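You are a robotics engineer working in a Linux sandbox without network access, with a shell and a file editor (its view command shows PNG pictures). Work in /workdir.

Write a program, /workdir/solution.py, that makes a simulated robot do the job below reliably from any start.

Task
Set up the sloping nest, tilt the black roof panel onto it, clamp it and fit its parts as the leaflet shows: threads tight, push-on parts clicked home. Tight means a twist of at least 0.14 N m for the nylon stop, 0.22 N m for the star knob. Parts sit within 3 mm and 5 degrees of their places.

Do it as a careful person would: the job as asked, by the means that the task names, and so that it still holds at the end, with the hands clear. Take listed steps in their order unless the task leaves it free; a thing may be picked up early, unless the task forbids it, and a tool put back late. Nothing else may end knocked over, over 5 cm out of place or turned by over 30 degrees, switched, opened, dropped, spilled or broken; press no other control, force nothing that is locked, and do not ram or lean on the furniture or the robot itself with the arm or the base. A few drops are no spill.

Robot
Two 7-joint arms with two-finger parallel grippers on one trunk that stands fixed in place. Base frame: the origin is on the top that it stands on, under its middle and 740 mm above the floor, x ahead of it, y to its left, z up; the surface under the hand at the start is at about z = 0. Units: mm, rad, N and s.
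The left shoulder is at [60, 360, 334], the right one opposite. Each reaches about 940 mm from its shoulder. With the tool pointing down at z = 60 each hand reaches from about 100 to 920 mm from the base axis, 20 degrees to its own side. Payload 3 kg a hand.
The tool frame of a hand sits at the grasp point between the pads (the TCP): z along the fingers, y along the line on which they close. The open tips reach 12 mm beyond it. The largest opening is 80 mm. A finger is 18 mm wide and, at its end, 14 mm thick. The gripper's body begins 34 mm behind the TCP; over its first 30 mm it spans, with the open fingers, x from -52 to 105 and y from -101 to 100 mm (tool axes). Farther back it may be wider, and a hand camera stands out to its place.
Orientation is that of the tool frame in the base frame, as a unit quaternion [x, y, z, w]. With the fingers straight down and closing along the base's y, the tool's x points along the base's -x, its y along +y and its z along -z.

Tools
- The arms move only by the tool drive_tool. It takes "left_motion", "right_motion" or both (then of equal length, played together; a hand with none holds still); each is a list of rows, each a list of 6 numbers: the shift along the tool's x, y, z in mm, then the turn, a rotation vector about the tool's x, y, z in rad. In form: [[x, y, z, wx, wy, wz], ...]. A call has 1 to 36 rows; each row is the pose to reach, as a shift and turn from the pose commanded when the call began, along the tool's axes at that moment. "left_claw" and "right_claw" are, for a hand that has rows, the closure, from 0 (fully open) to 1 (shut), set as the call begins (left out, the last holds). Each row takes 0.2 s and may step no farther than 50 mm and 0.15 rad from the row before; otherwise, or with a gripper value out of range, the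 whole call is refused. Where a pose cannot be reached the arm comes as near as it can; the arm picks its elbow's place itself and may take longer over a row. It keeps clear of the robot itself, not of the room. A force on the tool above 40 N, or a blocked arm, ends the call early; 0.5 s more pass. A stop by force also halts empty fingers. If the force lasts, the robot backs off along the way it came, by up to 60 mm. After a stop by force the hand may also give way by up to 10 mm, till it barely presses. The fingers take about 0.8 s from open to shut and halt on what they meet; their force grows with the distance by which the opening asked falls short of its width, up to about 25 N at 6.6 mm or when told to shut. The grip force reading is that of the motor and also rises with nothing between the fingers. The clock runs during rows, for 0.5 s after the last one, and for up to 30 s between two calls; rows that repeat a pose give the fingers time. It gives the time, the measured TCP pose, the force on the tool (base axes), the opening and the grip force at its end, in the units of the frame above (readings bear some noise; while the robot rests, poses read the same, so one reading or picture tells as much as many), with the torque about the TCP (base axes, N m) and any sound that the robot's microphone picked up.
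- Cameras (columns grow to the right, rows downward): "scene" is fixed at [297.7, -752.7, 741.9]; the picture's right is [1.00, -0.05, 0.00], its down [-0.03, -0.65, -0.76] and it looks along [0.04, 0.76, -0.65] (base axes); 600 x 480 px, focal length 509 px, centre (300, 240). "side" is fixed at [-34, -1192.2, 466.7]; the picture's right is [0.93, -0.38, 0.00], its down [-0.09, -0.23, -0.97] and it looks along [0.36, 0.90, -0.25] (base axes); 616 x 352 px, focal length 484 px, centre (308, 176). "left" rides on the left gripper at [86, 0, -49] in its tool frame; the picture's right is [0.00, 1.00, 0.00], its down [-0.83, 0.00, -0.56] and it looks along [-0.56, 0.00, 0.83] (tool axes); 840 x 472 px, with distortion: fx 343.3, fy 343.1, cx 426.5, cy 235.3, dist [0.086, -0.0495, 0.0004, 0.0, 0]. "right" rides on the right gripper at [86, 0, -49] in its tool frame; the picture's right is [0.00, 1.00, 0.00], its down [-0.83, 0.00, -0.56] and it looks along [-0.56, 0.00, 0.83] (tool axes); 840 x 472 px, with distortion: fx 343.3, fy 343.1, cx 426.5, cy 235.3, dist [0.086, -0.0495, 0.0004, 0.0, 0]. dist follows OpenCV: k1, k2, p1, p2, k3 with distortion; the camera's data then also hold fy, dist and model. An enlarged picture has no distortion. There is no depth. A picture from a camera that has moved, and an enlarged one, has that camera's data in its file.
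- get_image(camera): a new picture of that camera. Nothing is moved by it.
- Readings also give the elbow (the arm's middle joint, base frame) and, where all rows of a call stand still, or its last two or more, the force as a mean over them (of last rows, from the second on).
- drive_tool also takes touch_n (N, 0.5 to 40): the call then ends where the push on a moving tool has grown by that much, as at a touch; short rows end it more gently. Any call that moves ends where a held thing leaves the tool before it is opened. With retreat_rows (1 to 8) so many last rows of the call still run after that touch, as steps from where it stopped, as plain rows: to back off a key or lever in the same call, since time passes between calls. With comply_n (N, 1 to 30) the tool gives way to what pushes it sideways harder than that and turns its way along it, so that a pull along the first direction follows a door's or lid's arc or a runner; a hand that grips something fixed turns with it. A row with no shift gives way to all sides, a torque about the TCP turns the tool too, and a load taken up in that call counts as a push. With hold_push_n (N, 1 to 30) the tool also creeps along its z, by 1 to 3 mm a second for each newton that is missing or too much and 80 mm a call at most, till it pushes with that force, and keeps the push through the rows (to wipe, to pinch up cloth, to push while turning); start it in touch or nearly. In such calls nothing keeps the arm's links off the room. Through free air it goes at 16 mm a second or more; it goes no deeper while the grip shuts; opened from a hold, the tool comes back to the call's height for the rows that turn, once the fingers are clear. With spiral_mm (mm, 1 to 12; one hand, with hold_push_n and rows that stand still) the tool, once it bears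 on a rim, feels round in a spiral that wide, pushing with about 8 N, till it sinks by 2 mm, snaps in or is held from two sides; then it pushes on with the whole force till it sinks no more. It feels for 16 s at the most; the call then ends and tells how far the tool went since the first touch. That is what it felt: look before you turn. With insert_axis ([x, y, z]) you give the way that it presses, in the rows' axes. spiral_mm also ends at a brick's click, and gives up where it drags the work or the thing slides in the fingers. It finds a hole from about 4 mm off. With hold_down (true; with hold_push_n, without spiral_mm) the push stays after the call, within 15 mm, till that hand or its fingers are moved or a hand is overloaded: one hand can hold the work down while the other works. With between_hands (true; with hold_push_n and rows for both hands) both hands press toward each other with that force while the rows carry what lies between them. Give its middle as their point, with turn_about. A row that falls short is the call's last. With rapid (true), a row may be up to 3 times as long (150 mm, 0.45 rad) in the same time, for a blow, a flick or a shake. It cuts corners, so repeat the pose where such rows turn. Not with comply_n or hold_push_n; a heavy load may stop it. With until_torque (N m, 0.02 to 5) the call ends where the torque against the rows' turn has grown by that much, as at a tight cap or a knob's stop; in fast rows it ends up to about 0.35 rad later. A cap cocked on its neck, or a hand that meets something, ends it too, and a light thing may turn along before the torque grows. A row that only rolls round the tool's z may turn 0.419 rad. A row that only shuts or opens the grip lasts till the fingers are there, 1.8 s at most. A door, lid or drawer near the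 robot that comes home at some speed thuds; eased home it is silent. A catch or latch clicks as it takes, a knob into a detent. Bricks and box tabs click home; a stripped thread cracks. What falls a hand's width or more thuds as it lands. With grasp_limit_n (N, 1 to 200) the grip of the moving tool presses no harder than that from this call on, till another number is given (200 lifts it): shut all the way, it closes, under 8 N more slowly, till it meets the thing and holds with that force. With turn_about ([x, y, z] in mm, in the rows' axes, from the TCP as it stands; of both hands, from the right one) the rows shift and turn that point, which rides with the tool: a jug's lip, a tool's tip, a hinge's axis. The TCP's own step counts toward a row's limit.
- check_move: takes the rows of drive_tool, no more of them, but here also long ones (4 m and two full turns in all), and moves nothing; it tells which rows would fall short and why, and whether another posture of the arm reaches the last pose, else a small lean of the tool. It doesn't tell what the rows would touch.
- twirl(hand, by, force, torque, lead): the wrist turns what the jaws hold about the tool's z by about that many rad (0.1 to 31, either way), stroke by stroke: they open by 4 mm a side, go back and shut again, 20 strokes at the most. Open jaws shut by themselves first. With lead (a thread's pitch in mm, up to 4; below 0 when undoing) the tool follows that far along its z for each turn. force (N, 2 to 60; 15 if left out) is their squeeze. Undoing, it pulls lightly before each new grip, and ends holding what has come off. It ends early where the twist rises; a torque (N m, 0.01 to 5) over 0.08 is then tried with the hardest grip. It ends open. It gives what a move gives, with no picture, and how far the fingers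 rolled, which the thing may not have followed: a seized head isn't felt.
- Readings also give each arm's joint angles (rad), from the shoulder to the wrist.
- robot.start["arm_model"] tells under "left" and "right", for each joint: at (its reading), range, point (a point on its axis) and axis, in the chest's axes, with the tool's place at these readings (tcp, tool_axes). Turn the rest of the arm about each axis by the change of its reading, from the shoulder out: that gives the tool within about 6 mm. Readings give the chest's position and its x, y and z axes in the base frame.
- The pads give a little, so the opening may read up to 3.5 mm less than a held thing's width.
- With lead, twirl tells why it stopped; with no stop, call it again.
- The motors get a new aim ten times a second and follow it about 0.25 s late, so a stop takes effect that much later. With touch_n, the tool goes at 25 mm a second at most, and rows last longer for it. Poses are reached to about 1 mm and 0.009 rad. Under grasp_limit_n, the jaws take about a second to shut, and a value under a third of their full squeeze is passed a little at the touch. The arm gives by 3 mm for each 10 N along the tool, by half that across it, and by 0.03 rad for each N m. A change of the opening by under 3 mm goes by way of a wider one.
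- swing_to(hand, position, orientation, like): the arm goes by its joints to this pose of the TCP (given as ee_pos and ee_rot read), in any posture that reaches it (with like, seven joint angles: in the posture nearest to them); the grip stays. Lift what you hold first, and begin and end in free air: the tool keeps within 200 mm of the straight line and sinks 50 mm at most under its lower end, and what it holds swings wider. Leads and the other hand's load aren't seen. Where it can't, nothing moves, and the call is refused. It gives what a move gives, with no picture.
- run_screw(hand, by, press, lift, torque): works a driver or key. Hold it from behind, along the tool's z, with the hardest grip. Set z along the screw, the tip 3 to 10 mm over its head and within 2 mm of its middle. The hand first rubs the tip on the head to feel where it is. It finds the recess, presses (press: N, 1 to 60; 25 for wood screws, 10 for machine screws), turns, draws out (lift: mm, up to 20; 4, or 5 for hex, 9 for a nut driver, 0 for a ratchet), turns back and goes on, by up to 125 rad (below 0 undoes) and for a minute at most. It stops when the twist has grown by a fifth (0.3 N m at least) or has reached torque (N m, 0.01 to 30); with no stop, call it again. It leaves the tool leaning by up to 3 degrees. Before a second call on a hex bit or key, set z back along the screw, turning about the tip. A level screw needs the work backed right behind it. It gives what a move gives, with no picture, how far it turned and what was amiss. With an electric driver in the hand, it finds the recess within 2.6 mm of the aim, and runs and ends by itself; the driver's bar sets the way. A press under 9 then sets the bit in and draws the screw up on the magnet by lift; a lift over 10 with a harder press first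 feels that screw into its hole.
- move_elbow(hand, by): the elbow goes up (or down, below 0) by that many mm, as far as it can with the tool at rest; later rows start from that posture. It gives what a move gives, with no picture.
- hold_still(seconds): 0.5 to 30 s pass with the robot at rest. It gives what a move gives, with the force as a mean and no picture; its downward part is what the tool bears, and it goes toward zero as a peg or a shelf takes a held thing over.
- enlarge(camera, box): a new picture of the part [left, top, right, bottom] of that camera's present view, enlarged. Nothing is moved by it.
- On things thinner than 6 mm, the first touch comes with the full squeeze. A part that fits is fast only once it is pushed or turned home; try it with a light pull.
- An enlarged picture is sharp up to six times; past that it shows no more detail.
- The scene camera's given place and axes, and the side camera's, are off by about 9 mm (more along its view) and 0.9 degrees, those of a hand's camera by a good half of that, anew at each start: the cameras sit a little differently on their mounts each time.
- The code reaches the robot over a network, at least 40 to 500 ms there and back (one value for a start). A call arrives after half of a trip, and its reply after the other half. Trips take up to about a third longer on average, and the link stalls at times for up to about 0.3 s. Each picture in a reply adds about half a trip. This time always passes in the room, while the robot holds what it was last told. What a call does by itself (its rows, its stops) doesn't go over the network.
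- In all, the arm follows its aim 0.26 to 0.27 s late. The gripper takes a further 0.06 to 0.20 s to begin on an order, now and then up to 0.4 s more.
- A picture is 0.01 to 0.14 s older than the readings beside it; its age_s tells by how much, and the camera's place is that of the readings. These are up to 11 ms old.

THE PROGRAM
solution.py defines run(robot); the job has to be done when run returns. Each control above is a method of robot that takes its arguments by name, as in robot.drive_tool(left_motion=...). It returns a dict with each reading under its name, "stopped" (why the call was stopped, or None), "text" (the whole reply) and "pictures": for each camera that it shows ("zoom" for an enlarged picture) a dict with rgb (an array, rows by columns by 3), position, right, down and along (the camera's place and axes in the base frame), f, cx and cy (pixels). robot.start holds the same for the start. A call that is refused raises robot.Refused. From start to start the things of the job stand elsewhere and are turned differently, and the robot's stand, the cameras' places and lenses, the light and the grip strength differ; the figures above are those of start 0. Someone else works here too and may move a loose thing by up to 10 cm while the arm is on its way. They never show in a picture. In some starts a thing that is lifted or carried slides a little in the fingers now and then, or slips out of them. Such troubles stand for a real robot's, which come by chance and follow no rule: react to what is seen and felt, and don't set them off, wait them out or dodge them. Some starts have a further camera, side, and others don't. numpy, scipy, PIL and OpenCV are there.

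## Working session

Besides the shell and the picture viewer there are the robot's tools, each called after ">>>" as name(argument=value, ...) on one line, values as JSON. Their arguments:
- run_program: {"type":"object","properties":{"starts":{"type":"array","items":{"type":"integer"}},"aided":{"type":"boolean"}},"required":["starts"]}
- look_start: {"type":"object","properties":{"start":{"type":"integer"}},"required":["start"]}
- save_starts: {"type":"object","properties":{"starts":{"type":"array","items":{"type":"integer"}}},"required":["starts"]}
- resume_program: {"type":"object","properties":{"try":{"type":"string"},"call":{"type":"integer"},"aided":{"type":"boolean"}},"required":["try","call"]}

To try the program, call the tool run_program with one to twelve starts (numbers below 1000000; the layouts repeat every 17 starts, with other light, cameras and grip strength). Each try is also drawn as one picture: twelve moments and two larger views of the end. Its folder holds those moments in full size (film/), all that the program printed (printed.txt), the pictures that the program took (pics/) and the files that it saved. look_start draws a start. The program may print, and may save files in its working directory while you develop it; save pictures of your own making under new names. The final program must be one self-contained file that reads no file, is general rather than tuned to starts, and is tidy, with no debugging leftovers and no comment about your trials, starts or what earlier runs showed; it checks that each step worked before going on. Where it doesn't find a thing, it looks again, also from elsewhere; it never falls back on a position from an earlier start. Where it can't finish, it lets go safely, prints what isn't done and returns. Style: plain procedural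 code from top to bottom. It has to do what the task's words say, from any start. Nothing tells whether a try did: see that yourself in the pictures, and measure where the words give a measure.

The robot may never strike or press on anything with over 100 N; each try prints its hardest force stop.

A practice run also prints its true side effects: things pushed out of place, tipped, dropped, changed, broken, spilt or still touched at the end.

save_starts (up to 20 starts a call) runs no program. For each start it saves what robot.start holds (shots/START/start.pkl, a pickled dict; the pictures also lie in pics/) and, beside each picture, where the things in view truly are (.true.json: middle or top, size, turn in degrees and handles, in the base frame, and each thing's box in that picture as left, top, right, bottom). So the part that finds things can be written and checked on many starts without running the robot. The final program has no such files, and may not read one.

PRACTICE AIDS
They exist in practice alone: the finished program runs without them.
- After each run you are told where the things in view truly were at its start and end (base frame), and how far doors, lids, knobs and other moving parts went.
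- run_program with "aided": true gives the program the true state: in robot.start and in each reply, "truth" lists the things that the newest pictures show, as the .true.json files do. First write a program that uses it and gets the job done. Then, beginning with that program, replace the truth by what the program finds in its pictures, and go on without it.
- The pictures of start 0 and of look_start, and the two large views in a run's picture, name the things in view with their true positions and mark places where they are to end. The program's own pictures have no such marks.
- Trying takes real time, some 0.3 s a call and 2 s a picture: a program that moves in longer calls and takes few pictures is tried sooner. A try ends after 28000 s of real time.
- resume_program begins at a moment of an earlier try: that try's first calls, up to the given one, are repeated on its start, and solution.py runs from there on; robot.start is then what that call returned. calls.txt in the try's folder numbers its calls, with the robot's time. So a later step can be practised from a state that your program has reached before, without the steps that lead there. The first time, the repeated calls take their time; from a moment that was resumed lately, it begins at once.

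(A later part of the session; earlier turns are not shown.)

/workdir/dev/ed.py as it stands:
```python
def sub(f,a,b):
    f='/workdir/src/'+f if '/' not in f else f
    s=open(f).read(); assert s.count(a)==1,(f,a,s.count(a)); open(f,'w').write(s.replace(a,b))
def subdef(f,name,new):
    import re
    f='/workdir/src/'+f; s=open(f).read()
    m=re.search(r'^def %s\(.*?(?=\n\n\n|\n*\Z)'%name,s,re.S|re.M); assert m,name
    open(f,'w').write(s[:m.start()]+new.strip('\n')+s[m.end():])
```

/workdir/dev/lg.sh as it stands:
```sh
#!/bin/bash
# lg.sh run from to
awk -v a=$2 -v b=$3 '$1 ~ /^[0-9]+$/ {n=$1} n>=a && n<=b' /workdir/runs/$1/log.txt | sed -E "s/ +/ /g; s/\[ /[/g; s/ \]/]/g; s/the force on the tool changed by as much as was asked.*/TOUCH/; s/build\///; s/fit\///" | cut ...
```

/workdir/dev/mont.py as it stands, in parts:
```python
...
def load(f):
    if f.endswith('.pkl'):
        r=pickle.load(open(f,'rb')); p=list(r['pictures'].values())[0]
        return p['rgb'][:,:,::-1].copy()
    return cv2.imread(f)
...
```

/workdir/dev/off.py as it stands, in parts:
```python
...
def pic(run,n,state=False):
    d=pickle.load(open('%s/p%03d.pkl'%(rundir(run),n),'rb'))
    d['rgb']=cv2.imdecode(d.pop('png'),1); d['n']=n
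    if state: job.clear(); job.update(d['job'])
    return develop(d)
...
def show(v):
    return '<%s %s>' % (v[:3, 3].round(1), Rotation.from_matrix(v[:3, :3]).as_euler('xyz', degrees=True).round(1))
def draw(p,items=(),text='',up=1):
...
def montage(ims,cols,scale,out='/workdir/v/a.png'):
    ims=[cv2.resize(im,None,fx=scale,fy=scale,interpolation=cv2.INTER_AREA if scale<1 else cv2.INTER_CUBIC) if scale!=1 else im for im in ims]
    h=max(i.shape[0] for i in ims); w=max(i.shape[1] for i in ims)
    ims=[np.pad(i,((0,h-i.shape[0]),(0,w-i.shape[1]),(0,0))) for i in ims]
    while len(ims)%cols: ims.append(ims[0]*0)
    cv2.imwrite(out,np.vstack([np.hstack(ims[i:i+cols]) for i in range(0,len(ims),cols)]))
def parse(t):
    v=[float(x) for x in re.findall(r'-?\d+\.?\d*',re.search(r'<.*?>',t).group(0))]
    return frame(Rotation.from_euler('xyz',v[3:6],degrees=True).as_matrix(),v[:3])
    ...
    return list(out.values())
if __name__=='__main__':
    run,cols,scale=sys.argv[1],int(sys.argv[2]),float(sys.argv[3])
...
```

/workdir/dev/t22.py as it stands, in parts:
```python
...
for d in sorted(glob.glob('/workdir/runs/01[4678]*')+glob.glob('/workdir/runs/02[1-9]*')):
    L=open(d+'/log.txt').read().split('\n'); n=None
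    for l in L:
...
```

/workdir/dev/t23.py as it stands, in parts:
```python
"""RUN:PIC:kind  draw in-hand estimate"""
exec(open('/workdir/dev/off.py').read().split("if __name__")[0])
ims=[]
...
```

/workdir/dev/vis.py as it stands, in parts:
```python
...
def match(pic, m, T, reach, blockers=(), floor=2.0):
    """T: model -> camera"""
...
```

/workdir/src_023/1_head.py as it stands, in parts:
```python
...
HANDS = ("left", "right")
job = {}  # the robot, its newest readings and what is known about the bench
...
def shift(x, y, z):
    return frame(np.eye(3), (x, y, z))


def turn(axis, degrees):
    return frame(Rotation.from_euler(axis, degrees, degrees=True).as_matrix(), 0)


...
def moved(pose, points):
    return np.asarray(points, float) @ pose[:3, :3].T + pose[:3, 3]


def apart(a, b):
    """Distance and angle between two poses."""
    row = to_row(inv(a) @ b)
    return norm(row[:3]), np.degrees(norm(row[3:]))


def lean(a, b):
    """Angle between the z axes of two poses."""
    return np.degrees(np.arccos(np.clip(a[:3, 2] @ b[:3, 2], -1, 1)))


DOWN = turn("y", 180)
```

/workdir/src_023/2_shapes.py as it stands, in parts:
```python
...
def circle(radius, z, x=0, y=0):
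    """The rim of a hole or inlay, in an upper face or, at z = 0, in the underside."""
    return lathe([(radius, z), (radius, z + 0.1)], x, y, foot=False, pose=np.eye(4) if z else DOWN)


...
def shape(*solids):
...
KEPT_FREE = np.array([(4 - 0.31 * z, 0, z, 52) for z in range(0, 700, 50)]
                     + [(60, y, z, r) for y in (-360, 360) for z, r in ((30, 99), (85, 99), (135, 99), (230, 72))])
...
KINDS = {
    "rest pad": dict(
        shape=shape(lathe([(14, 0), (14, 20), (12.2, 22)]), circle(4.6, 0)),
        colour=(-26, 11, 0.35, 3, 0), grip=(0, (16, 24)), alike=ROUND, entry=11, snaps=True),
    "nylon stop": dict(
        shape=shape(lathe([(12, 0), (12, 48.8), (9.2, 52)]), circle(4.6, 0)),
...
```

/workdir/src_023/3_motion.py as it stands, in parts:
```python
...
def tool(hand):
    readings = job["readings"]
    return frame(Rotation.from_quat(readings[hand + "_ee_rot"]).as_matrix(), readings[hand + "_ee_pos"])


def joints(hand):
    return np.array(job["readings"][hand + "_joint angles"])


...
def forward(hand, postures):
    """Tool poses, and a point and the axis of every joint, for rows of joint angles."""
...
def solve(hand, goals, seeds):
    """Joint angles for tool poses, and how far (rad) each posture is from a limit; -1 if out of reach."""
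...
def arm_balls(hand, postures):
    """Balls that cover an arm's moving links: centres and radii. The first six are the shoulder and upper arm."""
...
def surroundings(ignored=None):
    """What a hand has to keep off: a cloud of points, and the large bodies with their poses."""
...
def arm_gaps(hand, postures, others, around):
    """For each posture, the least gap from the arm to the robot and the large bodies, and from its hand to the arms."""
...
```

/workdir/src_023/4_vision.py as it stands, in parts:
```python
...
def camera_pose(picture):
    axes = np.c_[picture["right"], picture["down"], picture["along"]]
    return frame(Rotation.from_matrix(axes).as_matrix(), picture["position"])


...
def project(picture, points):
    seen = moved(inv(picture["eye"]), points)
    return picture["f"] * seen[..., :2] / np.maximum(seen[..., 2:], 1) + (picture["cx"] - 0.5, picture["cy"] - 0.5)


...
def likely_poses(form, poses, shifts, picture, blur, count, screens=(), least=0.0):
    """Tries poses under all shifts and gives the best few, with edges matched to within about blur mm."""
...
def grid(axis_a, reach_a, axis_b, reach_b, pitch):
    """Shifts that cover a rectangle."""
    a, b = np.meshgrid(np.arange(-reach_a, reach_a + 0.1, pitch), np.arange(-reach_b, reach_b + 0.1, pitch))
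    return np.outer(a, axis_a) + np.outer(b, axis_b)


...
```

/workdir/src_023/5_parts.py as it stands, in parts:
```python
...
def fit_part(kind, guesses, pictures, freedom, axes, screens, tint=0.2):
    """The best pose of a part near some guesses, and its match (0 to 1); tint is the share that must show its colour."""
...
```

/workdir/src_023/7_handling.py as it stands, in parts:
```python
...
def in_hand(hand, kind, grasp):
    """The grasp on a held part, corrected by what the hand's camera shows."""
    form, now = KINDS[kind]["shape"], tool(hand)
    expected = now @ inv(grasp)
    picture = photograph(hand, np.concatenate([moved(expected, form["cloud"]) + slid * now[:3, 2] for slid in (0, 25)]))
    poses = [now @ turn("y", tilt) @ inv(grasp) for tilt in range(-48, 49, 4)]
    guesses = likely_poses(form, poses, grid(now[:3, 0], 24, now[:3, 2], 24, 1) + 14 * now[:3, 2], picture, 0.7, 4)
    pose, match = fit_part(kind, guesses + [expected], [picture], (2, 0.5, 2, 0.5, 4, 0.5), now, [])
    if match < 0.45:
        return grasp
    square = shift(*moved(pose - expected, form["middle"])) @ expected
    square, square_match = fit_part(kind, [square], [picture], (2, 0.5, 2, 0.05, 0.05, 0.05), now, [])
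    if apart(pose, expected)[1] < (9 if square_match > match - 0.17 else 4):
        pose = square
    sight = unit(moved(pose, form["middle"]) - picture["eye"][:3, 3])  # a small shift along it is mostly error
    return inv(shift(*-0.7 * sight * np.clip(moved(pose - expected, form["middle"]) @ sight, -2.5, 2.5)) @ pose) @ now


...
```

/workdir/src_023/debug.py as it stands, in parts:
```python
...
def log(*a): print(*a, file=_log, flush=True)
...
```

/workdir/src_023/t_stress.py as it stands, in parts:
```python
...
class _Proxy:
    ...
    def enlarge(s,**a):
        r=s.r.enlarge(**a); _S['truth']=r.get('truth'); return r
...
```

View /workdir/v/a.png

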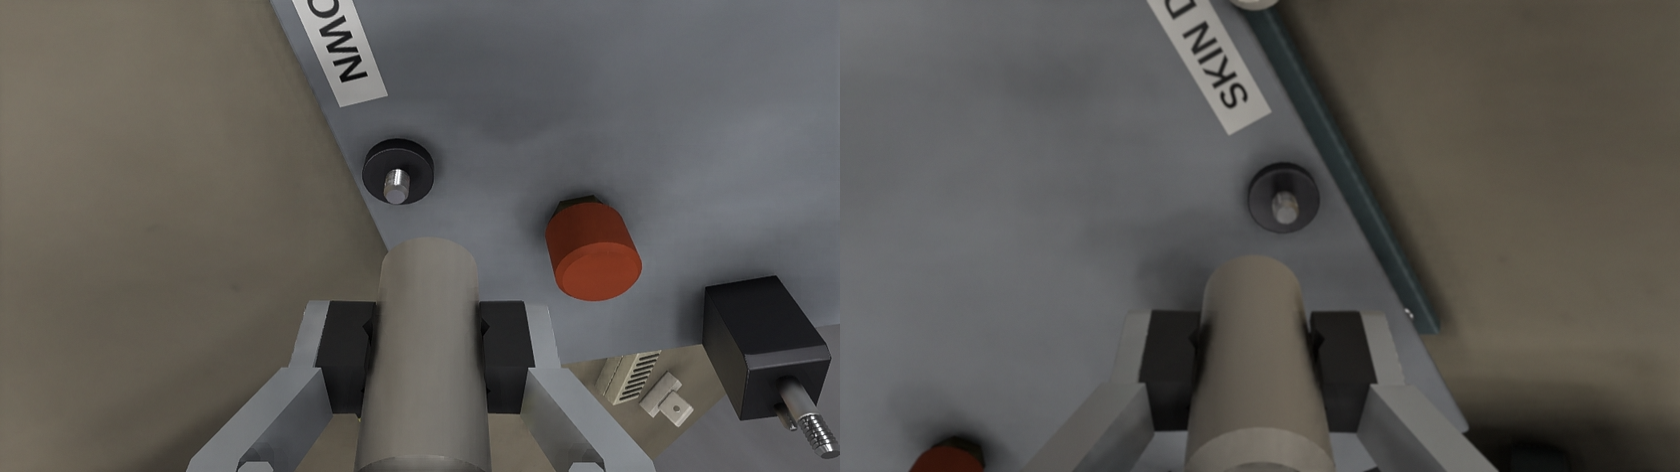

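```bash
cd /workdir; cat > dev/t24.py <<'E'
"""collect in-hand cases from logs"""
exec(open('/workdir/dev/off.py').read().split("if __name__")[0])
def cases():
    out=[]
    for d in sorted(glob.glob('/workdir/runs/0*')):
        if not os.path.exists(d+'/log.txt') or int(os.path.basename(d)[:3])<12: continue
        L=open(d+'/log.txt').read().split('\n'); plan=None
        for i,l in enumerate(L):
            m=re.match(r'  = plan_(direct|any|askew) \{\{(.*?) <(.*?)>\} (\w+) cost (\S+) grasp (<.*?>) q',l)
            if m: plan=(m.group(2),parse(m.group(6)))
            m=re.match(r'(\d+) PIC (\d+) .*in_hand',l)
            if m and plan:
                nxt=[x.strip() for x in L[i+1:i+12] if x.startswith(('   h ','   in hand'))][:3]
                out.append(dict(run=d,n=int(m.group(2)),kind=plan[0],grasp=plan[1],fasten='fasten' in l,after=nxt))
    return out
#MAIN
if __name__=='__main__':
    C=cases(); print(len(C))
    for c in C:
        if c['fasten'] and c['after'] and c['after'][0].startswith('in hand'):
            dist,ang=apart(parse(c['after'][0]),np.eye(4))
            if dist>3 or ang>3: print(c['run'][-12:].lstrip('s/')+':%d'%c['n'],c['kind'],'%.0f'%lean(c['grasp'],DOWN),re.sub(r'\s+',' ',c['after'][0][8:]),[re.sub(r'\s+',' ',x[2:].split(']')[0]) for x in c['after'][1:]])
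E
python dev/t24.py
```

```text
699
017_start107:36 nylon stop 0 <[-1.1 -0.1 2.1] [-0. 5.3 -0. ]> ['touch <[0.8 0.3 5.6', 'push <[0.8 0.3 5.5']
017_start107:69 rail slider 0 <[-0.2 2.6 -0.6] [ 5.6 0.1 -0.2]> ['touch <[-0.1 0.9 9.9', 'push <[-0.1 1.5 0.3']
017_start107:72 rail slider 0 <[-0.5 0.3 -3.7] [-0. 0. 0.]> ['touch <[-0.3 -0.3 6.5', 'push <[ 0.4 -0.5 0.2']
017_start112:38 nylon stop 30 <[-3.1 -0. 0.9] [-0.3 6.6 -0. ]> ['touch <[-0.4 0. 10.6', 'push <[-0.4 0.4 10.3']
017_start114:87 drain spout 30 <[-0.5 0.2 -3. ] [0. 0. 0.]> ['touch <[ 0.2 -0.1 -0.1', 'push <[ 0.1 -0.1 -0.2']
017_start116:42 nylon stop 0 <[-0.5 -0.6 -0.4] [-2.3 7.7 -0.1]> ['touch <[0.3 0.2 6.6', 'push <[0.9 0.2 3.9']
017_start7:60 star knob 30 <[-0.9 -0.7 -3.2] [-0. 0. -0.]> ['touch <[-0.7 -0.6 9. ', 'push <[-0.8 -0.6 9. ']
017_start7:61 star knob 30 <[-1. -0.6 -3.2] [-0. 0. -0.]> ['touch <[-0.9 -0.5 9.1', 'push <[-1. -0.4 9.1']
018_start2:151 star knob 30 <[ 0.9 0.2 -4.5] [ 0. -0. -0.]> []
021_start120:53 star knob 15 <[ 1.3 -1.8 -4.4] [-0. 0. 0.]> ['touch <[0.3 0.1 9.9', 'push <[0.7 0.9 9. ']
021_start121:36 nylon stop 0 <[-0.4 0.9 -0.2] [9.3 5.3 0.4]> ['touch <[-0.4 0.4 5.4', 'push <[-0.3 0.3 5.3']
021_start122:70 rail slider 0 <[-0.2 -2.4 -4.6] [ 0. -0. -0.]> ['touch <[-0.1 -0.7 15.4', 'push <[ 0.4 -0.2 5.2']
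021_start122:71 rail slider 0 <[-0. 44.7 10.4] [48.4 -0. 0. ]> []
021_start132:36 nylon stop 0 <[ -0.1 0.9 -27.9] [ 0. 0. -0.]> []
021_start132:70 rail slider 0 <[-0.4 1.7 -5.9] [0. 0. 0.]> ['touch <[ 0.4 -0. 3.5', 'push <[-0.3 0.2 2.9']
023_start201:35 nylon stop 15 <[ 0.4 0.7 -27.8] [ 0. -0. 0.]> []
023_start201:38 nylon stop 15 <[-0.1 2.3 -2.2] [ 0. -0. -0.]> ['touch <[-0.3 -0.3 7.6', 'push <[1.5 0.2 7.6']
023_start201:48 clamp bar 0 <[ 0.1 1.2 -3.3] [0. 0. 0.]> ['touch <[-0.1 -0.7 -0.2', 'push <[-0.3 0.1 -0.5']
023_start207:57 star knob 0 <[-0.2 1.5 -3.3] [ 0. -0. -0.]> ['touch <[-0.7 1.3 8. ', 'push <[-0.7 1.3 8. ']
023_start207:83 control box 0 <[ 0.1 -4.1 -8.2] [43.7 -0.1 -0. ]> []
023_start211:45 nylon stop 0 <[ 2.4 -0.6 0. ] [-2.7 -9.8 0.2]> ['touch <[-0.2 -0.6 4.9', 'push <[0.4 0.2 3.9']
023_start216:41 nylon stop 15 <[ 1.2 0.2 -3.6] [-5.8 9.7 -0.5]> ['touch <[0.6 0.4 5.1', 'push <[1.3 0.9 2. ']
023_start216:109 control box 0 <[-1. -3.6 -1.4] [-0. 0. 0.]> ['touch <[-0.3 -0.1 1.4', 'push <[-0.6 0. 0.1']
```

```bash
cd /workdir; cat > dev/t23.py <<'E'
"""RUN:PIC  draw in-hand estimate"""
exec(open('/workdir/dev/t24.py').read().split("#MAIN")[0])
C=cases(); ims=[]
for a in sys.argv[1:]:
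    run,n=a.split(':'); c=[c for c in C if c['run'].endswith(run) and c['n']==int(n)][0]; p=pic(run,int(n),True)
    photograph=lambda *a:p
    g=in_hand(p['hand'],c['kind'],c['grasp']); form=KINDS[c['kind']]['shape']
    print(a,show(inv(g)@c['grasp']),p['floor'],p['rgb'].shape,p['f'])
    ims.append(draw(p,[(form,p['tool']@inv(c['grasp']),'',(0,255,0)),(form,p['tool']@inv(g))],a)[100:,220:620])
montage(ims,4,1.1)
E
python dev/t23.py 023_start211:45 023_start216:41 023_start201:35 021_start132:36 021_start121:36 017_start116:42 017_start112:38 017_start107:36
```

```text
023_start211:45 <[-2.1 -0.   0.4] [-0.  10.2 -0. ]> 1.2 (475, 840, 3) 482.4
023_start216:41 <[-0.5 -0.8 -0.3] [ 0. -0.  0.]> 1.2 (475, 840, 3) 478.3
023_start201:35 <[ 6.5 -0.4 27.1] [ 0. -0. -0.]> 1.2558205 (475, 840, 3) 466.4
021_start132:36 <[-0.8  0.5 27.9] [-0. -0.  0.]> 1.3435495 (475, 840, 3) 392.0
021_start121:36 <[-3.9  0.1  0.7] [-0.  10.7  0. ]> 1.2 (475, 840, 3) 361.6
017_start116:42 <[-1.2 -0.6  0.8] [ 0.  0. -0.]> 1.4570274 (475, 840, 3) 418.2
017_start112:38 <[-0.6  0.1 -0.1] [ 0. -0. -0.]> 1.2 (475, 840, 3) 437.1
017_start107:36 <[-0.8 -0.1 -1.7] [0. 0. 0.]> 1.2 (475, 840, 3) 387.6
```

View /workdir/v/a.png

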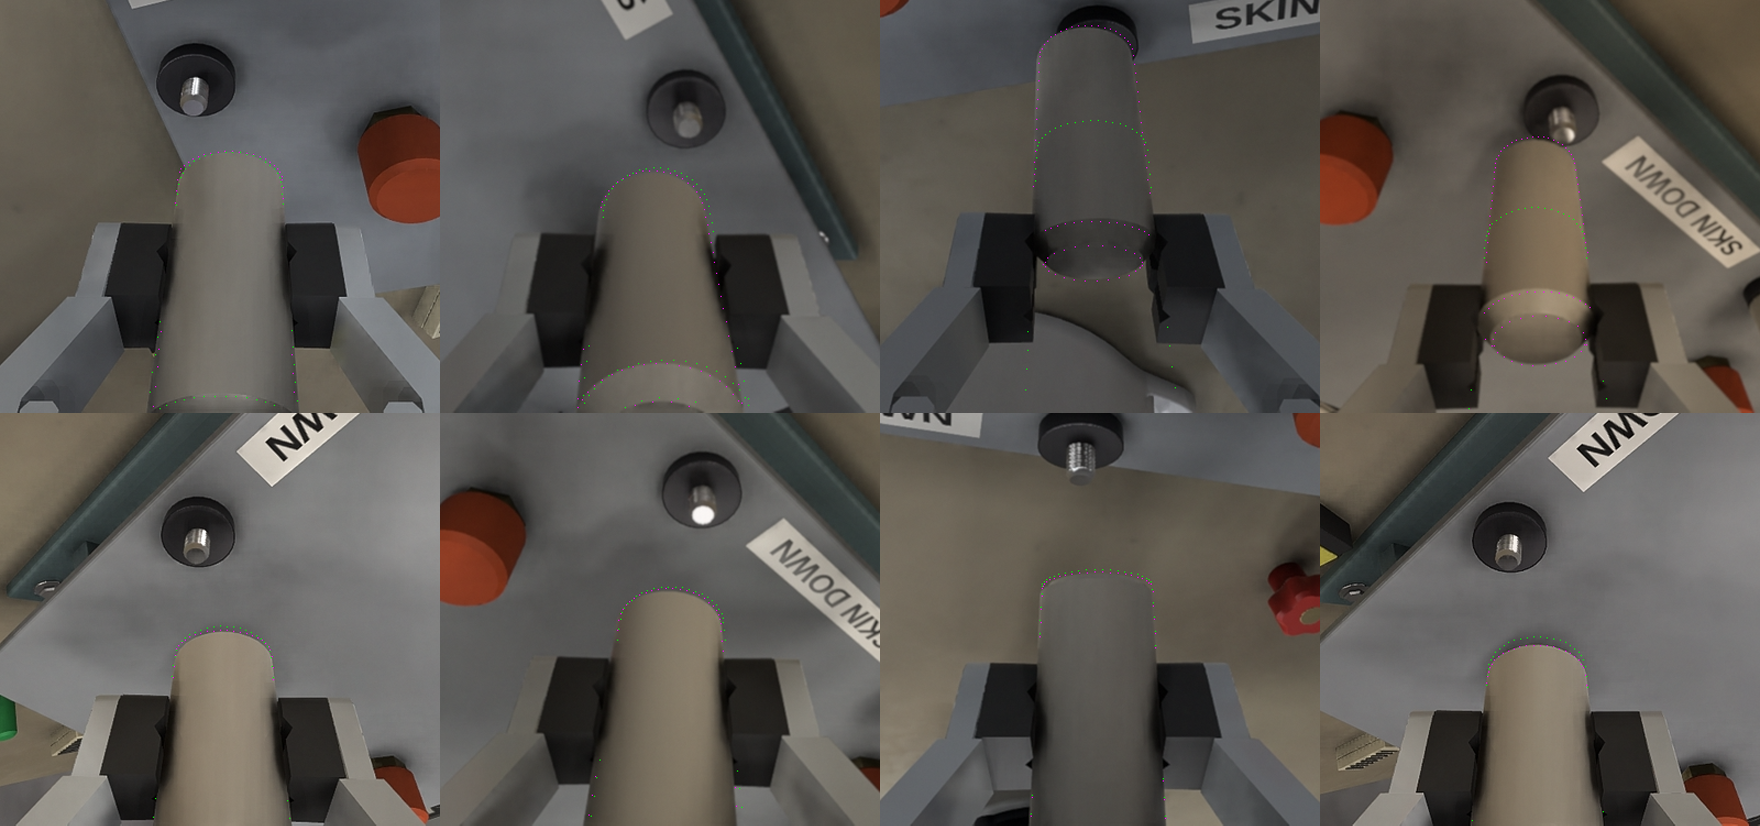

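```bash
cd /workdir; cat > dev/t25.py <<'E'
exec(open('/workdir/dev/t24.py').read().split("#MAIN")[0])
C=cases()[int(sys.argv[1])::2]
for c in C:
    try: p=pic(c['run'],c['n'],True)
    except Exception as e: continue
    kind,grasp,picture=c['kind'],c['grasp'],p
    form, now = KINDS[kind]["shape"], p['tool']
    expected = now @ inv(grasp)
    poses = [now @ turn("y", tilt) @ inv(grasp) for tilt in range(-48, 49, 4)]
    guesses = likely_poses(form, poses, grid(now[:3, 0], 24, now[:3, 2], 24, 1) + 14 * now[:3, 2], picture, 0.7, 4)
    pose, match = fit_part(kind, guesses + [expected], [picture], (2, 0.5, 2, 0.5, 4, 0.5), now, [])
    square = shift(*moved(pose - expected, form["middle"])) @ expected
    square, sm = fit_part(kind, [square], [picture], (2, 0.5, 2, 0.05, 0.05, 0.05), now, [])
    sq2, sm2 = fit_part(kind, [expected], [picture], (2, 0.5, 2, 0.05, 0.05, 0.05), now, [])
    d=lambda a:(now[:3,:3].T@moved(a-expected,form['middle'])).round(1)
    ang=apart(pose,expected)[1]
    if ang>6 or match<0.55 or (ang>4 and match-max(sm,sm2)>0.12): print(c['run'][-12:].lstrip('s/')+':%d'%c['n'],kind[-6:],'F' if c['fasten'] else 'S','%.0f'%lean(grasp,DOWN),'tilt %.1f m %.2f sq %.2f %.2f'%(ang,match,sm,sm2),d(pose),d(square),d(sq2),flush=True)
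E
export OMP_NUM_THREADS=1; (python dev/t25.py 0 > /tmp/a.txt 2>&1 &); python dev/t25.py 1 > /tmp/b.txt 2>&1; sleep 10; cat /tmp/a.txt /tmp/b.txt | tr -s ' ' | sort -k2,3
```

```text
021_start127:64 buffer F 15 tilt 7.1 m 0.82 sq 0.69 0.48 [-2.4 -0.4 -0.7] [-3.5 -0.6 -0.3] [-0.8 -0.4 0.1]
018_start13:79 buffer S 35 tilt 14.7 m 0.46 sq 0.52 0.09 [ 3.3 -1. 3.3] [ 2. -1.5 3.7] [ 0.5 -0.9 -0.4]
016_start0:40 motor F 30 tilt 3.0 m 0.30 sq 0.22 0.42 [-1.3 0. -2.4] [-1.5 0.1 -2.3] [-0.6 0. 0.2]
017_start112:79 motor F 0 tilt 0.5 m 0.52 sq 0.49 0.44 [-0.9 -0.2 0.6] [-1.2 -0.1 0.8] [-0.7 -0.5 0.5]
021_start130:75 motor F 15 tilt 0.7 m 0.49 sq 0.57 0.51 [-0. -1.1 -0. ] [ 0. -1.4 -0.4] [-0. -1.2 -0.2]
023_start216:106 motor F 0 tilt 0.7 m 0.49 sq 0.48 0.48 [ 0.6 -0.9 -0.1] [ 0.7 -1.1 -0.1] [ 0.4 -1. 0. ]
017_start114:90 motor S 38 tilt 8.1 m 0.35 sq 0.15 0.25 [ 2.1 -0.5 0.3] [ 2. -0.7 -0.7] [ 0.9 -0.4 -1.2]
023_start216:102 motor S 46 tilt 7.6 m 0.31 sq 0.18 0.24 [-0. 0.2 0.9] [ 0. -0. 0.3] [ 0.7 -0. -1.4]
014_start0:46 mp bar S 0 tilt 43.2 m 0.83 sq 0.11 0.15 [-12.7 -0. 19.5] [-13.5 -0. 17.9] [-2.2 0.6 1. ]
014_start3:46 mp bar S 0 tilt 32.4 m 0.41 sq 0.03 0.10 [-15.7 -0. 2.8] [-16. -0.1 2.5] [-0.7 0.1 -0.3]
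014_start3:48 mp bar S 0 tilt 35.5 m 0.94 sq 0.25 0.81 [-14.5 0.2 7.1] [-13.4 0.3 7. ] [-0.8 -0.6 -0.7]
017_start107:48 mp bar S 50 tilt 23.2 m 0.39 sq 0.13 0.23 [ 0.4 0.1 -3.3] [ 0.2 0. -3.6] [ 0.7 0.1 -0.5]
017_start114:59 mp bar S 2 tilt 44.5 m 0.49 sq 0.19 0.44 [-4.7 -0.1 13.9] [-4.5 -0.2 13.5] [-1.7 -0.2 2.1]
017_start1:64 mp bar S 58 tilt 0.5 m 0.35 sq 0.33 0.33 [-1. -0. 0.3] [-1. -0.1 0.2] [-1. -0.1 0.2]
018_start2:65 mp bar F 30 tilt 7.3 m 0.00 sq 0.00 0.49 [1.5 0.6 6.5] [2.1 0.9 5.8] [ 1.8 0.4 -0.4]
021_start121:46 mp bar F 30 tilt 7.6 m 0.00 sq 0.00 0.00 [-0.4 -0.1 3.6] [-1.2 -0.1 2.6] [-1.9 -0.2 0.4]
021_start135:46 mp bar F 30 tilt 4.4 m 0.00 sq 0.00 0.00 [0.5 0.3 2.1] [-0.4 0.4 1.3] [-0.6 0.4 0.6]
023_start206:46 mp bar F 30 tilt 10.7 m 0.00 sq 0.00 0.00 [1.2 0.6 4.3] [1. 0.7 4.4] [ 1.8 0.2 -1.7]
023_start216:65 mp bar F 30 tilt 0.7 m 0.07 sq 0.00 0.07 [-3.1 -0.8 2.1] [-2.6 -1. 2. ] [-1.2 -0.7 0.6]
023_start216:68 mp bar S 1 tilt 35.9 m 0.63 sq 0.29 0.47 [-4.6 -0.1 8. ] [-1.9 -0.9 6.7] [-0.8 -0.2 0.8]
014_start1:37 n stop S 15 tilt 5.4 m 0.89 sq 0.62 0.37 [ 4.6 0.3 34.9] [ 4.9 0.3 35. ] [-1.3 0.2 0.4]
017_start112:38 n stop F 30 tilt 6.6 m 0.98 sq 0.83 0.82 [-0.6 -0.1 -0.5] [-1.4 0.1 0.4] [-1.5 0.1 0.6]
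017_start116:42 n stop F 0 tilt 8.1 m 0.90 sq 0.86 0.91 [-4.5 -0.4 1.5] [-2.8 -0.6 1.6] [-0.4 -0.6 -0.8]
018_start2:49 n stop S 41 tilt 6.8 m 0.87 sq 0.75 0.76 [ 2. 0. -3.] [ 0.5 0.1 -2.2] [ 0.8 0. -0.6]
018_start3:50 n stop F 0 tilt 6.8 m 0.90 sq 0.85 0.94 [-4.1 -0. 0.1] [-2. -0.1 -0.4] [-0.8 -0. -1.5]
021_start121:36 n stop F 0 tilt 10.7 m 1.00 sq 0.77 1.00 [-5.4 0.1 1.4] [-3.8 0.5 2. ] [-0.2 0.1 -1.5]
023_start211:45 n stop F 0 tilt 10.2 m 0.91 sq 0.87 0.84 [-3.6 -0.1 1.3] [-0.7 -0.1 0.7] [ 0.3 0. -0.3]
023_start207:83 ol box F 0 tilt 43.7 m 0.83 sq 0.42 0.65 [-13.3 0. 12.4] [-11.9 -0. 11.1] [ 0.8 0. -0.8]
018_start2:177 r knob S 43 tilt 13.5 m 0.28 sq 0.17 0.19 [-28.3 -0.3 35.4] [-28.1 -0.5 35.7] [-1.1 0.2 0.5]
018_start2:93 r knob S 76 tilt 13.7 m 0.49 sq 0.27 0.43 [ 4.2 -0.5 0.5] [ 4.4 -0.6 0. ] [ 1.8 -0. -1. ]
023_start205:59 r knob F 0 tilt 2.0 m 0.39 sq 0.34 0.22 [ 4. -0.6 -1.7] [ 4.6 -0.7 -1.6] [ 2.4 -0.2 -0.8]
021_start122:71 slider F 0 tilt 48.4 m 0.54 sq 0.00 0.23 [-32.8 0. -3.6] [-32.8 0. -3.6] [-1. 0.5 0.1]
021_start125:66 slider F 15 tilt 6.4 m 0.77 sq 0.69 0.59 [0.8 0.1 0.5] [-1.4 0.5 1.4] [-0.3 0.3 0.2]
021_start122:72 slider S 0 tilt 48.5 m 0.54 sq 0.00 0.21 [-32.8 0. -3.6] [-32.8 0. -3.6] [-0.7 0.4 0.8]
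014_start1:82 spout S 15 tilt 19.5 m 0.87 sq 0.37 0.20 [ 1.2 0.3 -2.8] [ 0. 0.3 -2.5] [ 1. 0.1 -0.9]
014_start1:27 st pad S 0 tilt 19.4 m 0.43 sq 0.32 0.07 [ 6.6 -0.2 4. ] [ 6.1 -0.5 2.8] [-0.1 -0.1 -0. ]
017_start114:36 st pad S 5 tilt 0.2 m 0.46 sq 0.47 0.45 [-1. -0.7 0.6] [-1.1 -0.9 0.6] [-1. -0.8 0.5]
017_start7:38 st pad S 15 tilt 2.0 m 0.40 sq 0.36 0.36 [-4. 0.1 4.7] [-3.8 0. 4.6] [-0.8 0.1 0.8]
018_start6:46 st pad S 132 tilt 19.8 m 0.95 sq 0.69 0.91 [-8.5 0.1 1.3] [-4.9 0.2 2.6] [-0.4 -0.2 1. ]
021_start120:27 st pad S 4 tilt 6.6 m 0.63 sq 0.59 0.59 [-2. 0.3 1.3] [-2.3 0.2 1.8] [-2.1 0.2 1.7]
023_start211:32 st pad S 14 tilt 1.7 m 0.46 sq 0.43 0.40 [0.3 0.1 1. ] [-0.5 0.5 1.9] [-0.1 0.1 1.3]
```

```bash
cd /workdir; python - <<'E'
exec(open('dev/ed.py').read())
sub('7_handling.py','''    square, square_match = fit_part(kind, [square], [picture], (2, 0.5, 2, 0.05, 0.05, 0.05), now, [])
    if apart(pose, expected)[1] < (9 if square_match > match - 0.17 else 4):
''','''    square, square_match = fit_part(kind, [square, expected], [picture], (2, 0.5, 2, 0.05, 0.05, 0.05), now, [])
    if match - square_match < 0.35 - apart(pose, expected)[1] / 80:  # a slight tilt hardly shows from this side
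''')
E
grep -n "plan_any" runs/023_start211/log.txt | sed -n 2,8p | cut -c1-250; dev/lg.sh 023_start211 156 164 420; grep -l "hardest press" runs/*/log.txt; grep -h "arm was blocked" runs/*/log.txt | cut -c1-60,140-300
```

```text
109:  = plan_any {{rest pad <[238.  340.4   0.1] [-0.  -0.   9.8]>} right cost 5.2 grasp <[ 3.7 -1.  21. ] [180.  -11.2 -15. ]> q[ 0.65  1.23  1.1   1.38 -1.3   1.29 -1.25]} 8.5s
164:  = plan_any None 4.4s
166:  = plan_any {{rest pad <[173.8 298.5   0.1] [ 0.   0.  12.5]>} right cost 9.0 grasp <[ 2.4 -4.2 26. ] [180.   29.3 -60. ]> q[ 1.09  0.61  0.35  2.03  0.82  0.11 -1.64]} 4.0s
175:  = plan_any None 4.3s
177:  = plan_any None 3.9s
179:  = plan_any {{rest pad <[201.4 414.7   0.1] [ 0.  -0.  10.8]>} left cost 11.7 grasp <[-4.7 -1.3 23.5] [180.   12.8  15. ]> q[-0.6   0.19  0.63  2.83  2.67 -0.47  0.77]} 31.2s
209:  = plan_any {{rest pad <[173.8 298.5   0.1] [ 0.   0.  12.5]>} right cost 11.3 grasp <[ 1.8 -3.2 25.4] [180. -50. 120.]> q[1.25 0.61 0.05 1.98 1.84 0.6  0.36]} 4.8s
156 390.8 pick/travel/swing/swing_once l [304.1 501. 96.5] F [-0.6 -0.2 -0.5] M [-0. -0.03 0.02] w 34.3 0.0 
157 392.5 pick/travel/swing/swing_once l [204.7 409.6 92.4] F [0.5 -0.3 0.6] M [-0.02 -0.02 -0.] w 34.3 0.1 
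159 PIC 28 pick
 confirm rest pad 0.89 0.65
 = confirm <[200.8 414. 0.1] [0. 0. 10.8]> 0.1s
160 395.8 pick/drive l {'touch_n': 6} [199. 409.6 54.6] F [0.2 -1. -0.5] M [0.01 0.02 0.03] w 34.3 0.0 
161 397.4 pick/drive l {'touch_n': 6} [200.8 410.7 46.2] F [-0.1 -0.2 0.4] M [0.01 -0.01 -0.03] w 34.3 0.0 ['the left forearm leant on something, up to 38 N', 'hardest press of base, trunk or arm so far: 33 N', 'stopped in row 4 (left hand): the arm was blocked (forearm on something outside); the commanded pose is now th']
162 399.2 pick/drive l [204. 409.1 91.2] F [0.4 -0.3 0.6] M [0.02 -0.02 0.02] w 34.3 0.1 ['the left forearm leant on something, up to 7 N', 'hardest press of base, trunk or arm so far: 33 N']
163 401.2 look/travel/swing/swing_once l [190.8 481. 125.8] F [-0.9 -0.1 0.] M [-0.01 0.01 -0.] w 34.3 0.0 ['hardest press of base, trunk or arm so far: 33 N']
164 403.4 look/travel/swing/swing_once l [389.1 528.3 191.8] F [0.2 1. -0.9] M [0.02 0.01 -0.01] w 34.3 0.0 ['hardest press of base, trunk or arm so far: 33 N']
runs/023_start211/log.txt
161 397.4 build/fit/pick/drive l {'touch_n': 6} [200.8 410.7leant on something, up to 38 N', 'hardest press of base, trunk or arm so far: 33 N', 'stopped in row 4 (left hand): the arm was blocked (forearm on something out
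```

```bash
cd /workdir; cat > /tmp/q.py <<'E'
exec(open('/workdir/dev/off.py').read().split("if __name__")[0])
p=pic('023_start211',28,True); h='left'
T=tool(h); print(show(T),joints(h),job['readings']['left_elbow'])
G=T.copy(); G[:3,3]=(200.8,410.7,46.2)
q,s=solve(h,[G],[joints(h)]); print(q,s)
c,r=arm_balls(h,q); print(np.c_[c[0],r].round())
P,pts,ax=forward(h,q); print(pts[0].round(),ax[0])
print(arm_gaps(h,q,joints('right'),surroundings()))
print(job['arm'][h]['low'],job['arm'][h]['high'])
d=norm(c[0,6:,None]-KEPT_FREE[:,:3],axis=2)-r[6:,None]-KEPT_FREE[:,3]; print(d.min(1))
E
python /tmp/q.py; ls runs/023_start211/film | head -20
```

```text
<[204.7 409.6  92.4] [-170.2   12.6   16.6]> [-0.57  0.19  0.59  2.83  2.68 -0.46  0.74] [191.5, 391.0, 630.7]
[[-0.48  0.37  0.6   2.87  2.26 -0.36  1.27]] [0.16]
[[ 95. 294. 334.  58.]
 [ 60. 360. 334.  58.]
 [ 25. 427. 334.  58.]
 [ 90. 376. 423.  60.]
 [115. 389. 496.  60.]
 [140. 402. 570.  60.]
 [234. 352. 615.  60.]
 [243. 449. 595.  60.]
 [252. 381. 515.  62.]
 [263. 366. 448.  62.]
 [274. 351. 380.  62.]
 [229. 295. 314.  48.]
 [233. 273. 238.  48.]
 [298. 317. 226.  48.]
 [255. 389. 253.  46.]
 [246. 392. 219.  46.]
 [238. 396. 186.  46.]]
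[[ 60. 360. 334.]
 [ 60. 360. 334.]
 [160. 412. 629.]
 [238. 401. 605.]
 [298. 317. 226.]
 [298. 317. 226.]
 [226. 401. 142.]] [[ 0.    0.   -1.  ]
 [-0.46  0.89  0.  ]
 [-0.32 -0.17 -0.93]
 [ 0.09  0.98 -0.2 ]
 [ 0.06  0.2   0.98]
 [-0.82 -0.55  0.16]
 [ 0.25 -0.1   0.96]]
[43.17]
[-2.86 -1.73 -2.86  0.1  -2.86 -0.58 -3.65] [2.86 1.73 2.86 3.04 2.86 3.12 2.08]
[290.38 285.39 210.69 163.81 127.48  79.24  72.41 111.72  80.84  62.24  43.17]
00_0s.png
01_49s.png
02_104s.png
03_178s.png
04_297s.png
05_520s.png
06_814s.png
07_1067s.png
08_1363s.png
09_1592s.png
10_2027s.png
11_2462s.png
```

View /workdir/runs/023_start211/film.png

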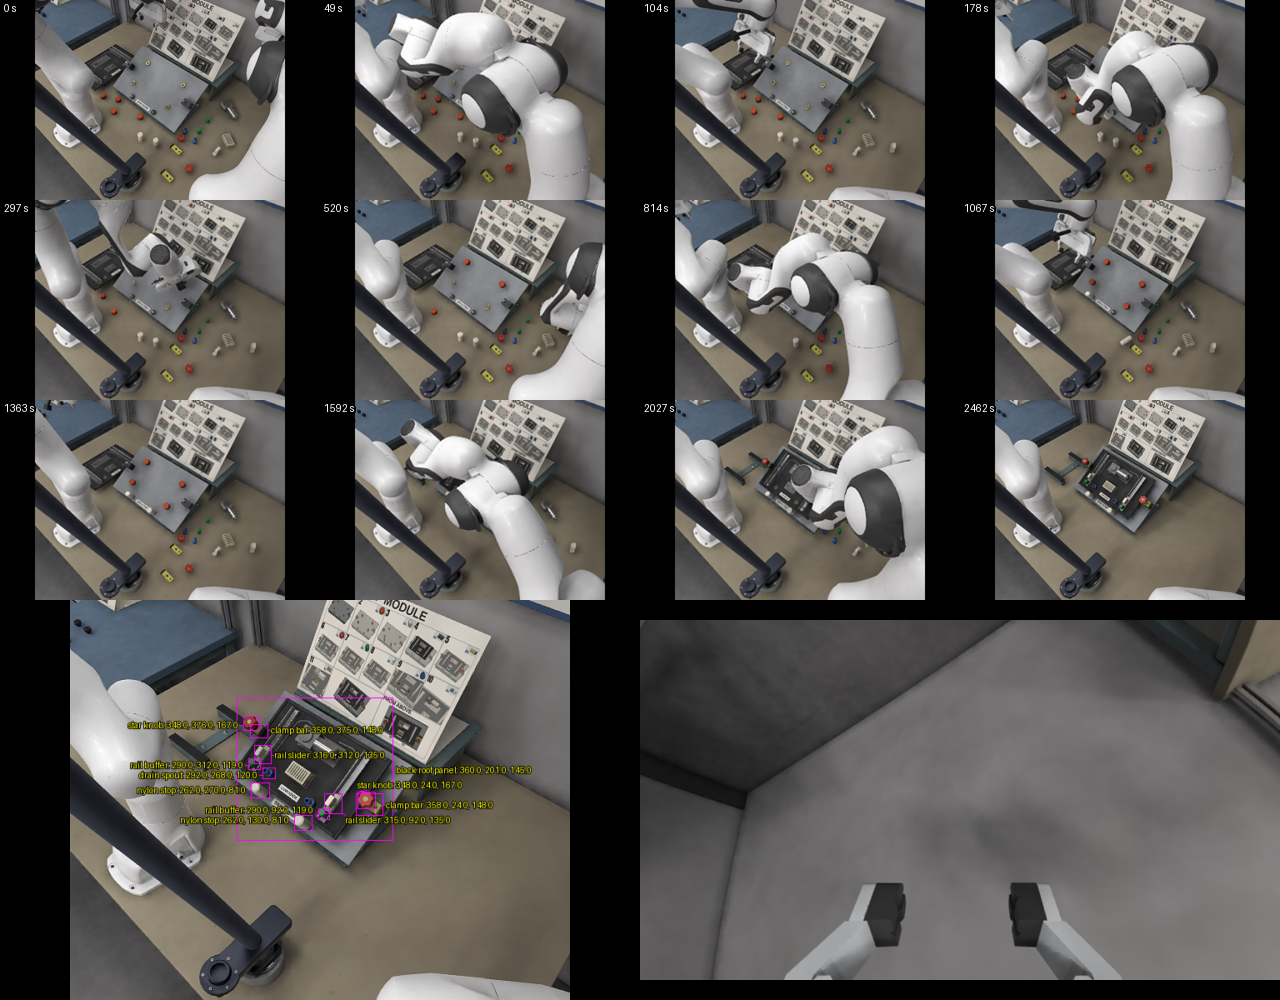

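```bash
cd /workdir; cat > /tmp/q.py <<'E'
exec(open('/workdir/dev/off.py').read().split("if __name__")[0])
p=pic('023_start211',28,True); h='left'
T=tool(h); G=T.copy(); G[:3,3]=(200.8,410.7,46.2); cloud=surroundings()[0]
for q3 in (0.3,0.45,0.6,0.75,0.9):
    s=joints(h).copy(); s[2]=q3; s[0]-=q3-0.6
    q,sl=solve(h,[G],[s]); c,r=arm_balls(h,q); d=norm(c[0,6:,None]-cloud,axis=2)-r[6:,None]
    i,j=np.unravel_index(d.argmin(),d.shape); print(q,sl,c[0,13].round(),i+6,cloud[j].round(),d.min().round(1))
# minimum-norm path
q=joints(h).copy()
for t in np.linspace(0,1,60):
    g=T+(G-T)*t
    for _ in range(3):
        P,pts,ax=forward(h,q); e=np.r_[(g-P[0])[:3,3]/1000,Rotation.from_matrix(g[:3,:3]@P[0,:3,:3].T).as_rotvec()]
        J=np.c_[np.cross(ax[0],P[0,:3,3]-pts[0])/1000,ax[0]].T; q+=np.linalg.pinv(J)@e
c,r=arm_balls(h,q); d=norm(c[0,6:,None]-cloud,axis=2)-r[6:,None]
i,j=np.unravel_index(d.argmin(),d.shape); print(q,c[0,13].round(),i+6,cloud[j].round(),d.min().round(1))
E
python /tmp/q.py; grep -n "^161\|^162" runs/023_start211/calls.txt | cut -c1-300
```

```text
[[-0.35  0.35  0.45  2.85  2.39 -0.33  1.12]] [0.19] [309. 325. 224.] 13 [349. 373. 163.] 39.5
[[-0.42  0.36  0.53  2.86  2.32 -0.35  1.2 ]] [0.18] [303. 320. 225.] 13 [349. 373. 163.] 45.1
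[[-0.49  0.37  0.61  2.88  2.26 -0.36  1.28]] [0.16] [298. 316. 226.] 13 [349. 373. 163.] 50.8
[[-0.56  0.38  0.68  2.89  2.19 -0.38  1.35]] [0.15] [293. 313. 227.] 13 [349. 373. 163.] 56.1
[[-0.62  0.4   0.75  2.9   2.13 -0.4   1.41]] [0.13] [288. 311. 228.] 13 [349. 373. 163.] 61.0
[-0.31  0.35  0.41  2.84  2.42 -0.33  1.08] [311. 327. 223.] 13 [349. 373. 163.] 36.7
161:161 397.4 s drive_tool
162:162 399.2 s drive_tool
```

```bash
cd /workdir; cat > solution.py <<'E'
import cv2
def run(robot):
    r=robot.start
    print(r['text'])
    for cam in ('scene','side'):
        try:
            p=robot.get_image(camera=cam)['pictures'][cam]['rgb']; cv2.imwrite(cam+'_x.png',p[:,:,::-1])
        except Exception as e: print(e)
    p=robot.enlarge(camera='scene',box=[120,20,360,212])['pictures']['zoom']['rgb']; cv2.imwrite('zoom_x.png',p[:,:,::-1])
E
```

```text
(no output)
```

>>> resume_program(try="023_start211", call=161)

```text
start 211: the program ran to its end; ended at 400 s after 3 calls; force stops 0; side effects: none; picture: runs/024_start211/film.png
truly, at the start (base frame, mm): black roof panel middle [345.0, 555.0, 46.0], turned 0.0 degrees; clamp bar middle [223.0, -51.0, 7.0], turned -94.0 degrees; rail slider middle [332.0, -187.0, 18.0], turned -96.0 degrees; clamp bar middle [110.0, -98.0, 7.0], turned -94.0 degrees; rail slider middle [450.0, -292.0, 18.0], turned -70.0 degrees; rest pad middle [202.0, 413.0, 11.0], turned -83.0 degrees; rest pad middle [174.0, 298.0, 11.0], turned -122.0 degrees; rest pad middle [238.0, 339.0, 11.0], turned -113.0 degrees; rest pad middle [238.0, 182.0, 11.0], turned -57.0 degrees; nylon stop middle [158.0, 96.0, 26.0], turned -61.0 degrees; nylon stop middle [183.0, 29.0, 26.0], turned -57.0 degrees;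 star knob middle [275.0, -36.0, 15.0], turned -90.0 degrees; rail buffer middle [360.0, -73.0, 17.0], turned -81.0 degrees; drain spout middle [308.0, -87.0, 17.0], turned -57.0 degrees; star knob middle [189.0, -147.0, 15.0], turned -119.0 degrees; rail buffer middle [435.0, -68.0, 17.0], turned -85.0 degrees
truly, at the end (base frame, mm): black roof panel middle [345.0, 555.0, 46.0], turned 0.0 degrees; clamp bar middle [223.0, -51.0, 7.0], turned -94.0 degrees; rail slider middle [332.0, -187.0, 18.0], turned -96.0 degrees; clamp bar middle [110.0, -98.0, 7.0], turned -94.0 degrees; rail slider middle [450.0, -292.0, 18.0], turned -70.0 degrees; rest pad middle [202.0, 413.0, 11.0], turned -83.0 degrees; rest pad middle [174.0, 298.0, 11.0], turned -122.0 degrees; rest pad middle [423.0, 90.0, 157.0], turned 39.0 degrees; rest pad middle [423.0, 310.0, 157.0], turned -58.0 degrees; nylon stop middle [158.0, 96.0, 26.0], turned -61.0 degrees; nylon stop middle [183.0, 29.0, 26.0], turned -57.0 degrees; star knob middle [275.0, -36.0, 15.0], turned -90.0 degrees; rail buffer middle [360.0, -73.0, 17.0], turned -81.0 degrees; drain spout middle [308.0, -87.0, 17.0], turned -57.0 degrees; star knob middle [189.0, -147.0, 15.0], turned -119.0 degrees; rail buffer middle [435.0, -68.0, 17.0], turned -85.0 degrees
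time_s: 398.0
left_ee_pos: [201.0, 410.7, 46.4]
left_ee_rot: [0.981, 0.139, -0.12, -0.071]
left_contact_force: [0.1, -0.6, 0.8]
left_wrist_torque: [0.01, -0.02, 0.01]
left_width: 34.4
left_grip_force: 0.1
left_joint angles: [-0.321, 0.349, 0.422, 2.845, 2.405, -0.332, 1.117]
left_elbow: [238.4, 384.9, 604.9]
right_ee_pos: [235.9, -948.5, 319.2]
right_ee_rot: [0.244, 0.941, 0.088, 0.218]
right_contact_force: [0.5, 0.7, -0.1]
right_wrist_torque: [-0.02, 0.02, -0.03]
right_width: 34.3
right_grip_force: 0.1
right_joint angles: [0.634, -0.527, -1.874, 1.899, -0.033, 1.002, -0.778]
right_elbow: [-36.7, -529.0, 596.9]
left joints allow a turn about the tool's z of: [0.524, -0.698]
the left forearm leant on something, up to 38 N
chest position: [-0.1, 0.1, 334.1]
chest axes: [[1.0, 0.0, 0.0001], [0.0, 1.0, 0.0001], [-0.0001, -0.0001, 1.0]]
hardest press of base, trunk or arm so far: 36 N
stops so far: 1
stopped in row 4 (left hand): the arm was blocked (forearm on something outside); the commanded pose is now the measured one
```

```bash
cd /workdir; ls runs/024*; python - <<'E'
import cv2,numpy as np,glob
ims=[cv2.imread(f) for f in sorted(glob.glob('/workdir/runs/024*/*_x.png'))]
h=max(i.shape[0] for i in ims)
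cv2.imwrite('/workdir/v/a.png',np.hstack([np.pad(i,((0,h-i.shape[0]),(0,0),(0,0))) for i in ims[1:]]))
E
```

```text
calls.txt
film
film.png
pics
printed.txt
scene_x.png
side_x.png
solution.py
zoom_x.png
```

View /workdir/v/a.png

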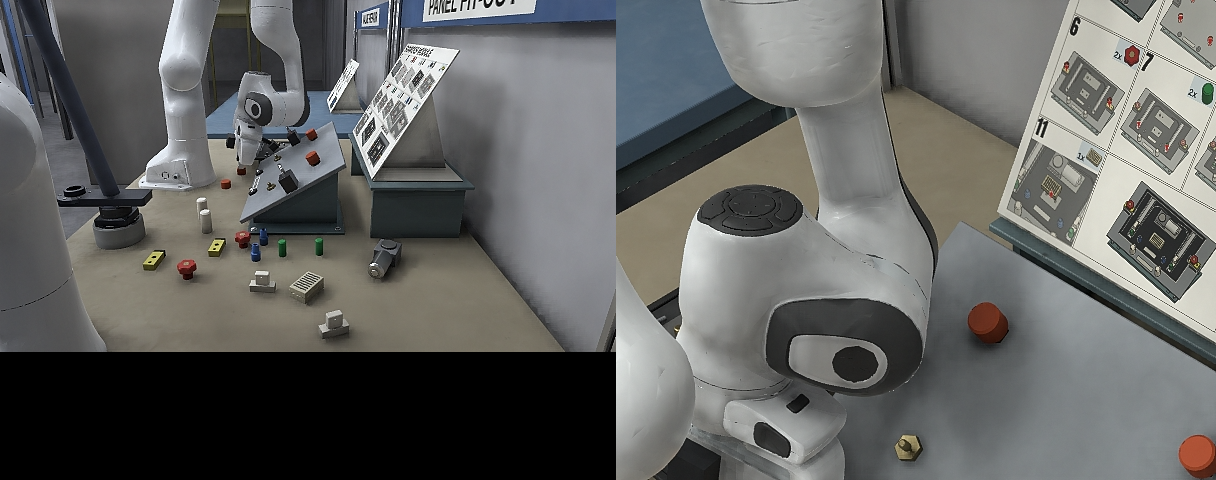

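```bash
cd /workdir; cat > /tmp/q.py <<'E'
exec(open('/workdir/dev/off.py').read().split("if __name__")[0])
p=pic('023_start211',28,True)
for h in HANDS: print(h,job['arm'][h]['at'],job['arm'][h]['axis'].round(1).tolist())
def cam(f):
    d=json.load(open(f)); return dict(eye=camera_pose(d),f=d['f'],cx=d['cx'],cy=d['cy'])
def over(png,Q):
    c=cam(png.replace('.png','.json')); im=cv2.imread(png)
    for h,q in Q.items():
        C,R=arm_balls(h,np.array(q))
        for x,r in zip(C[0],R):
            u=project(c,x); z=moved(inv(c['eye']),x)[2]
            cv2.circle(im,tuple(int(v) for v in u),int(r*c['f']/z),(255,0,255),1)
    return im
print(os.listdir('/workdir/runs/024_start211/pics'))
S={'left':[0.246, -0.093, 0.08, 2.051, 0.009, 1.183, 0.323],'right':[0.096, -0.105, 0.079, 2.051, 0.009, 1.196, 0.169]}
B={'left':[-0.321, 0.349, 0.422, 2.845, 2.405, -0.332, 1.117]}
fs=sorted(glob.glob('/workdir/runs/024_start211/pics/*.png'))
montage([over(f,B) for f in fs if 'side' in f][-1:]+[over(f,B) for f in fs if 'scene' in f][-2:]+[over('/workdir/start0/pics/000_side.png',S)],2,1)
E
python /tmp/q.py
```

```text
left [-0.04 -0.29  0.01  2.43  0.    1.   -0.03] [[0.0, 0.0, -1.0], [-0.0, 1.0, 0.0], [0.3, 0.0, -1.0], [-0.0, 1.0, 0.0], [-0.8, -0.0, 0.5], [-0.0, 1.0, 0.0], [-0.0, 0.0, 1.0]]
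right [ 0.24  0.32  0.07  1.68 -0.03  1.15  0.32] [[0.0, 0.0, 1.0], [-0.2, 1.0, 0.0], [0.3, 0.1, 0.9], [-0.3, 1.0, 0.0], [0.9, 0.3, -0.4], [-0.3, 0.9, 0.0], [0.0, 0.0, -1.0]]
['196_scene.json', '197_side.json', '198_zoom.json', '197_side.png', '196_scene.png', '198_zoom.png']
```

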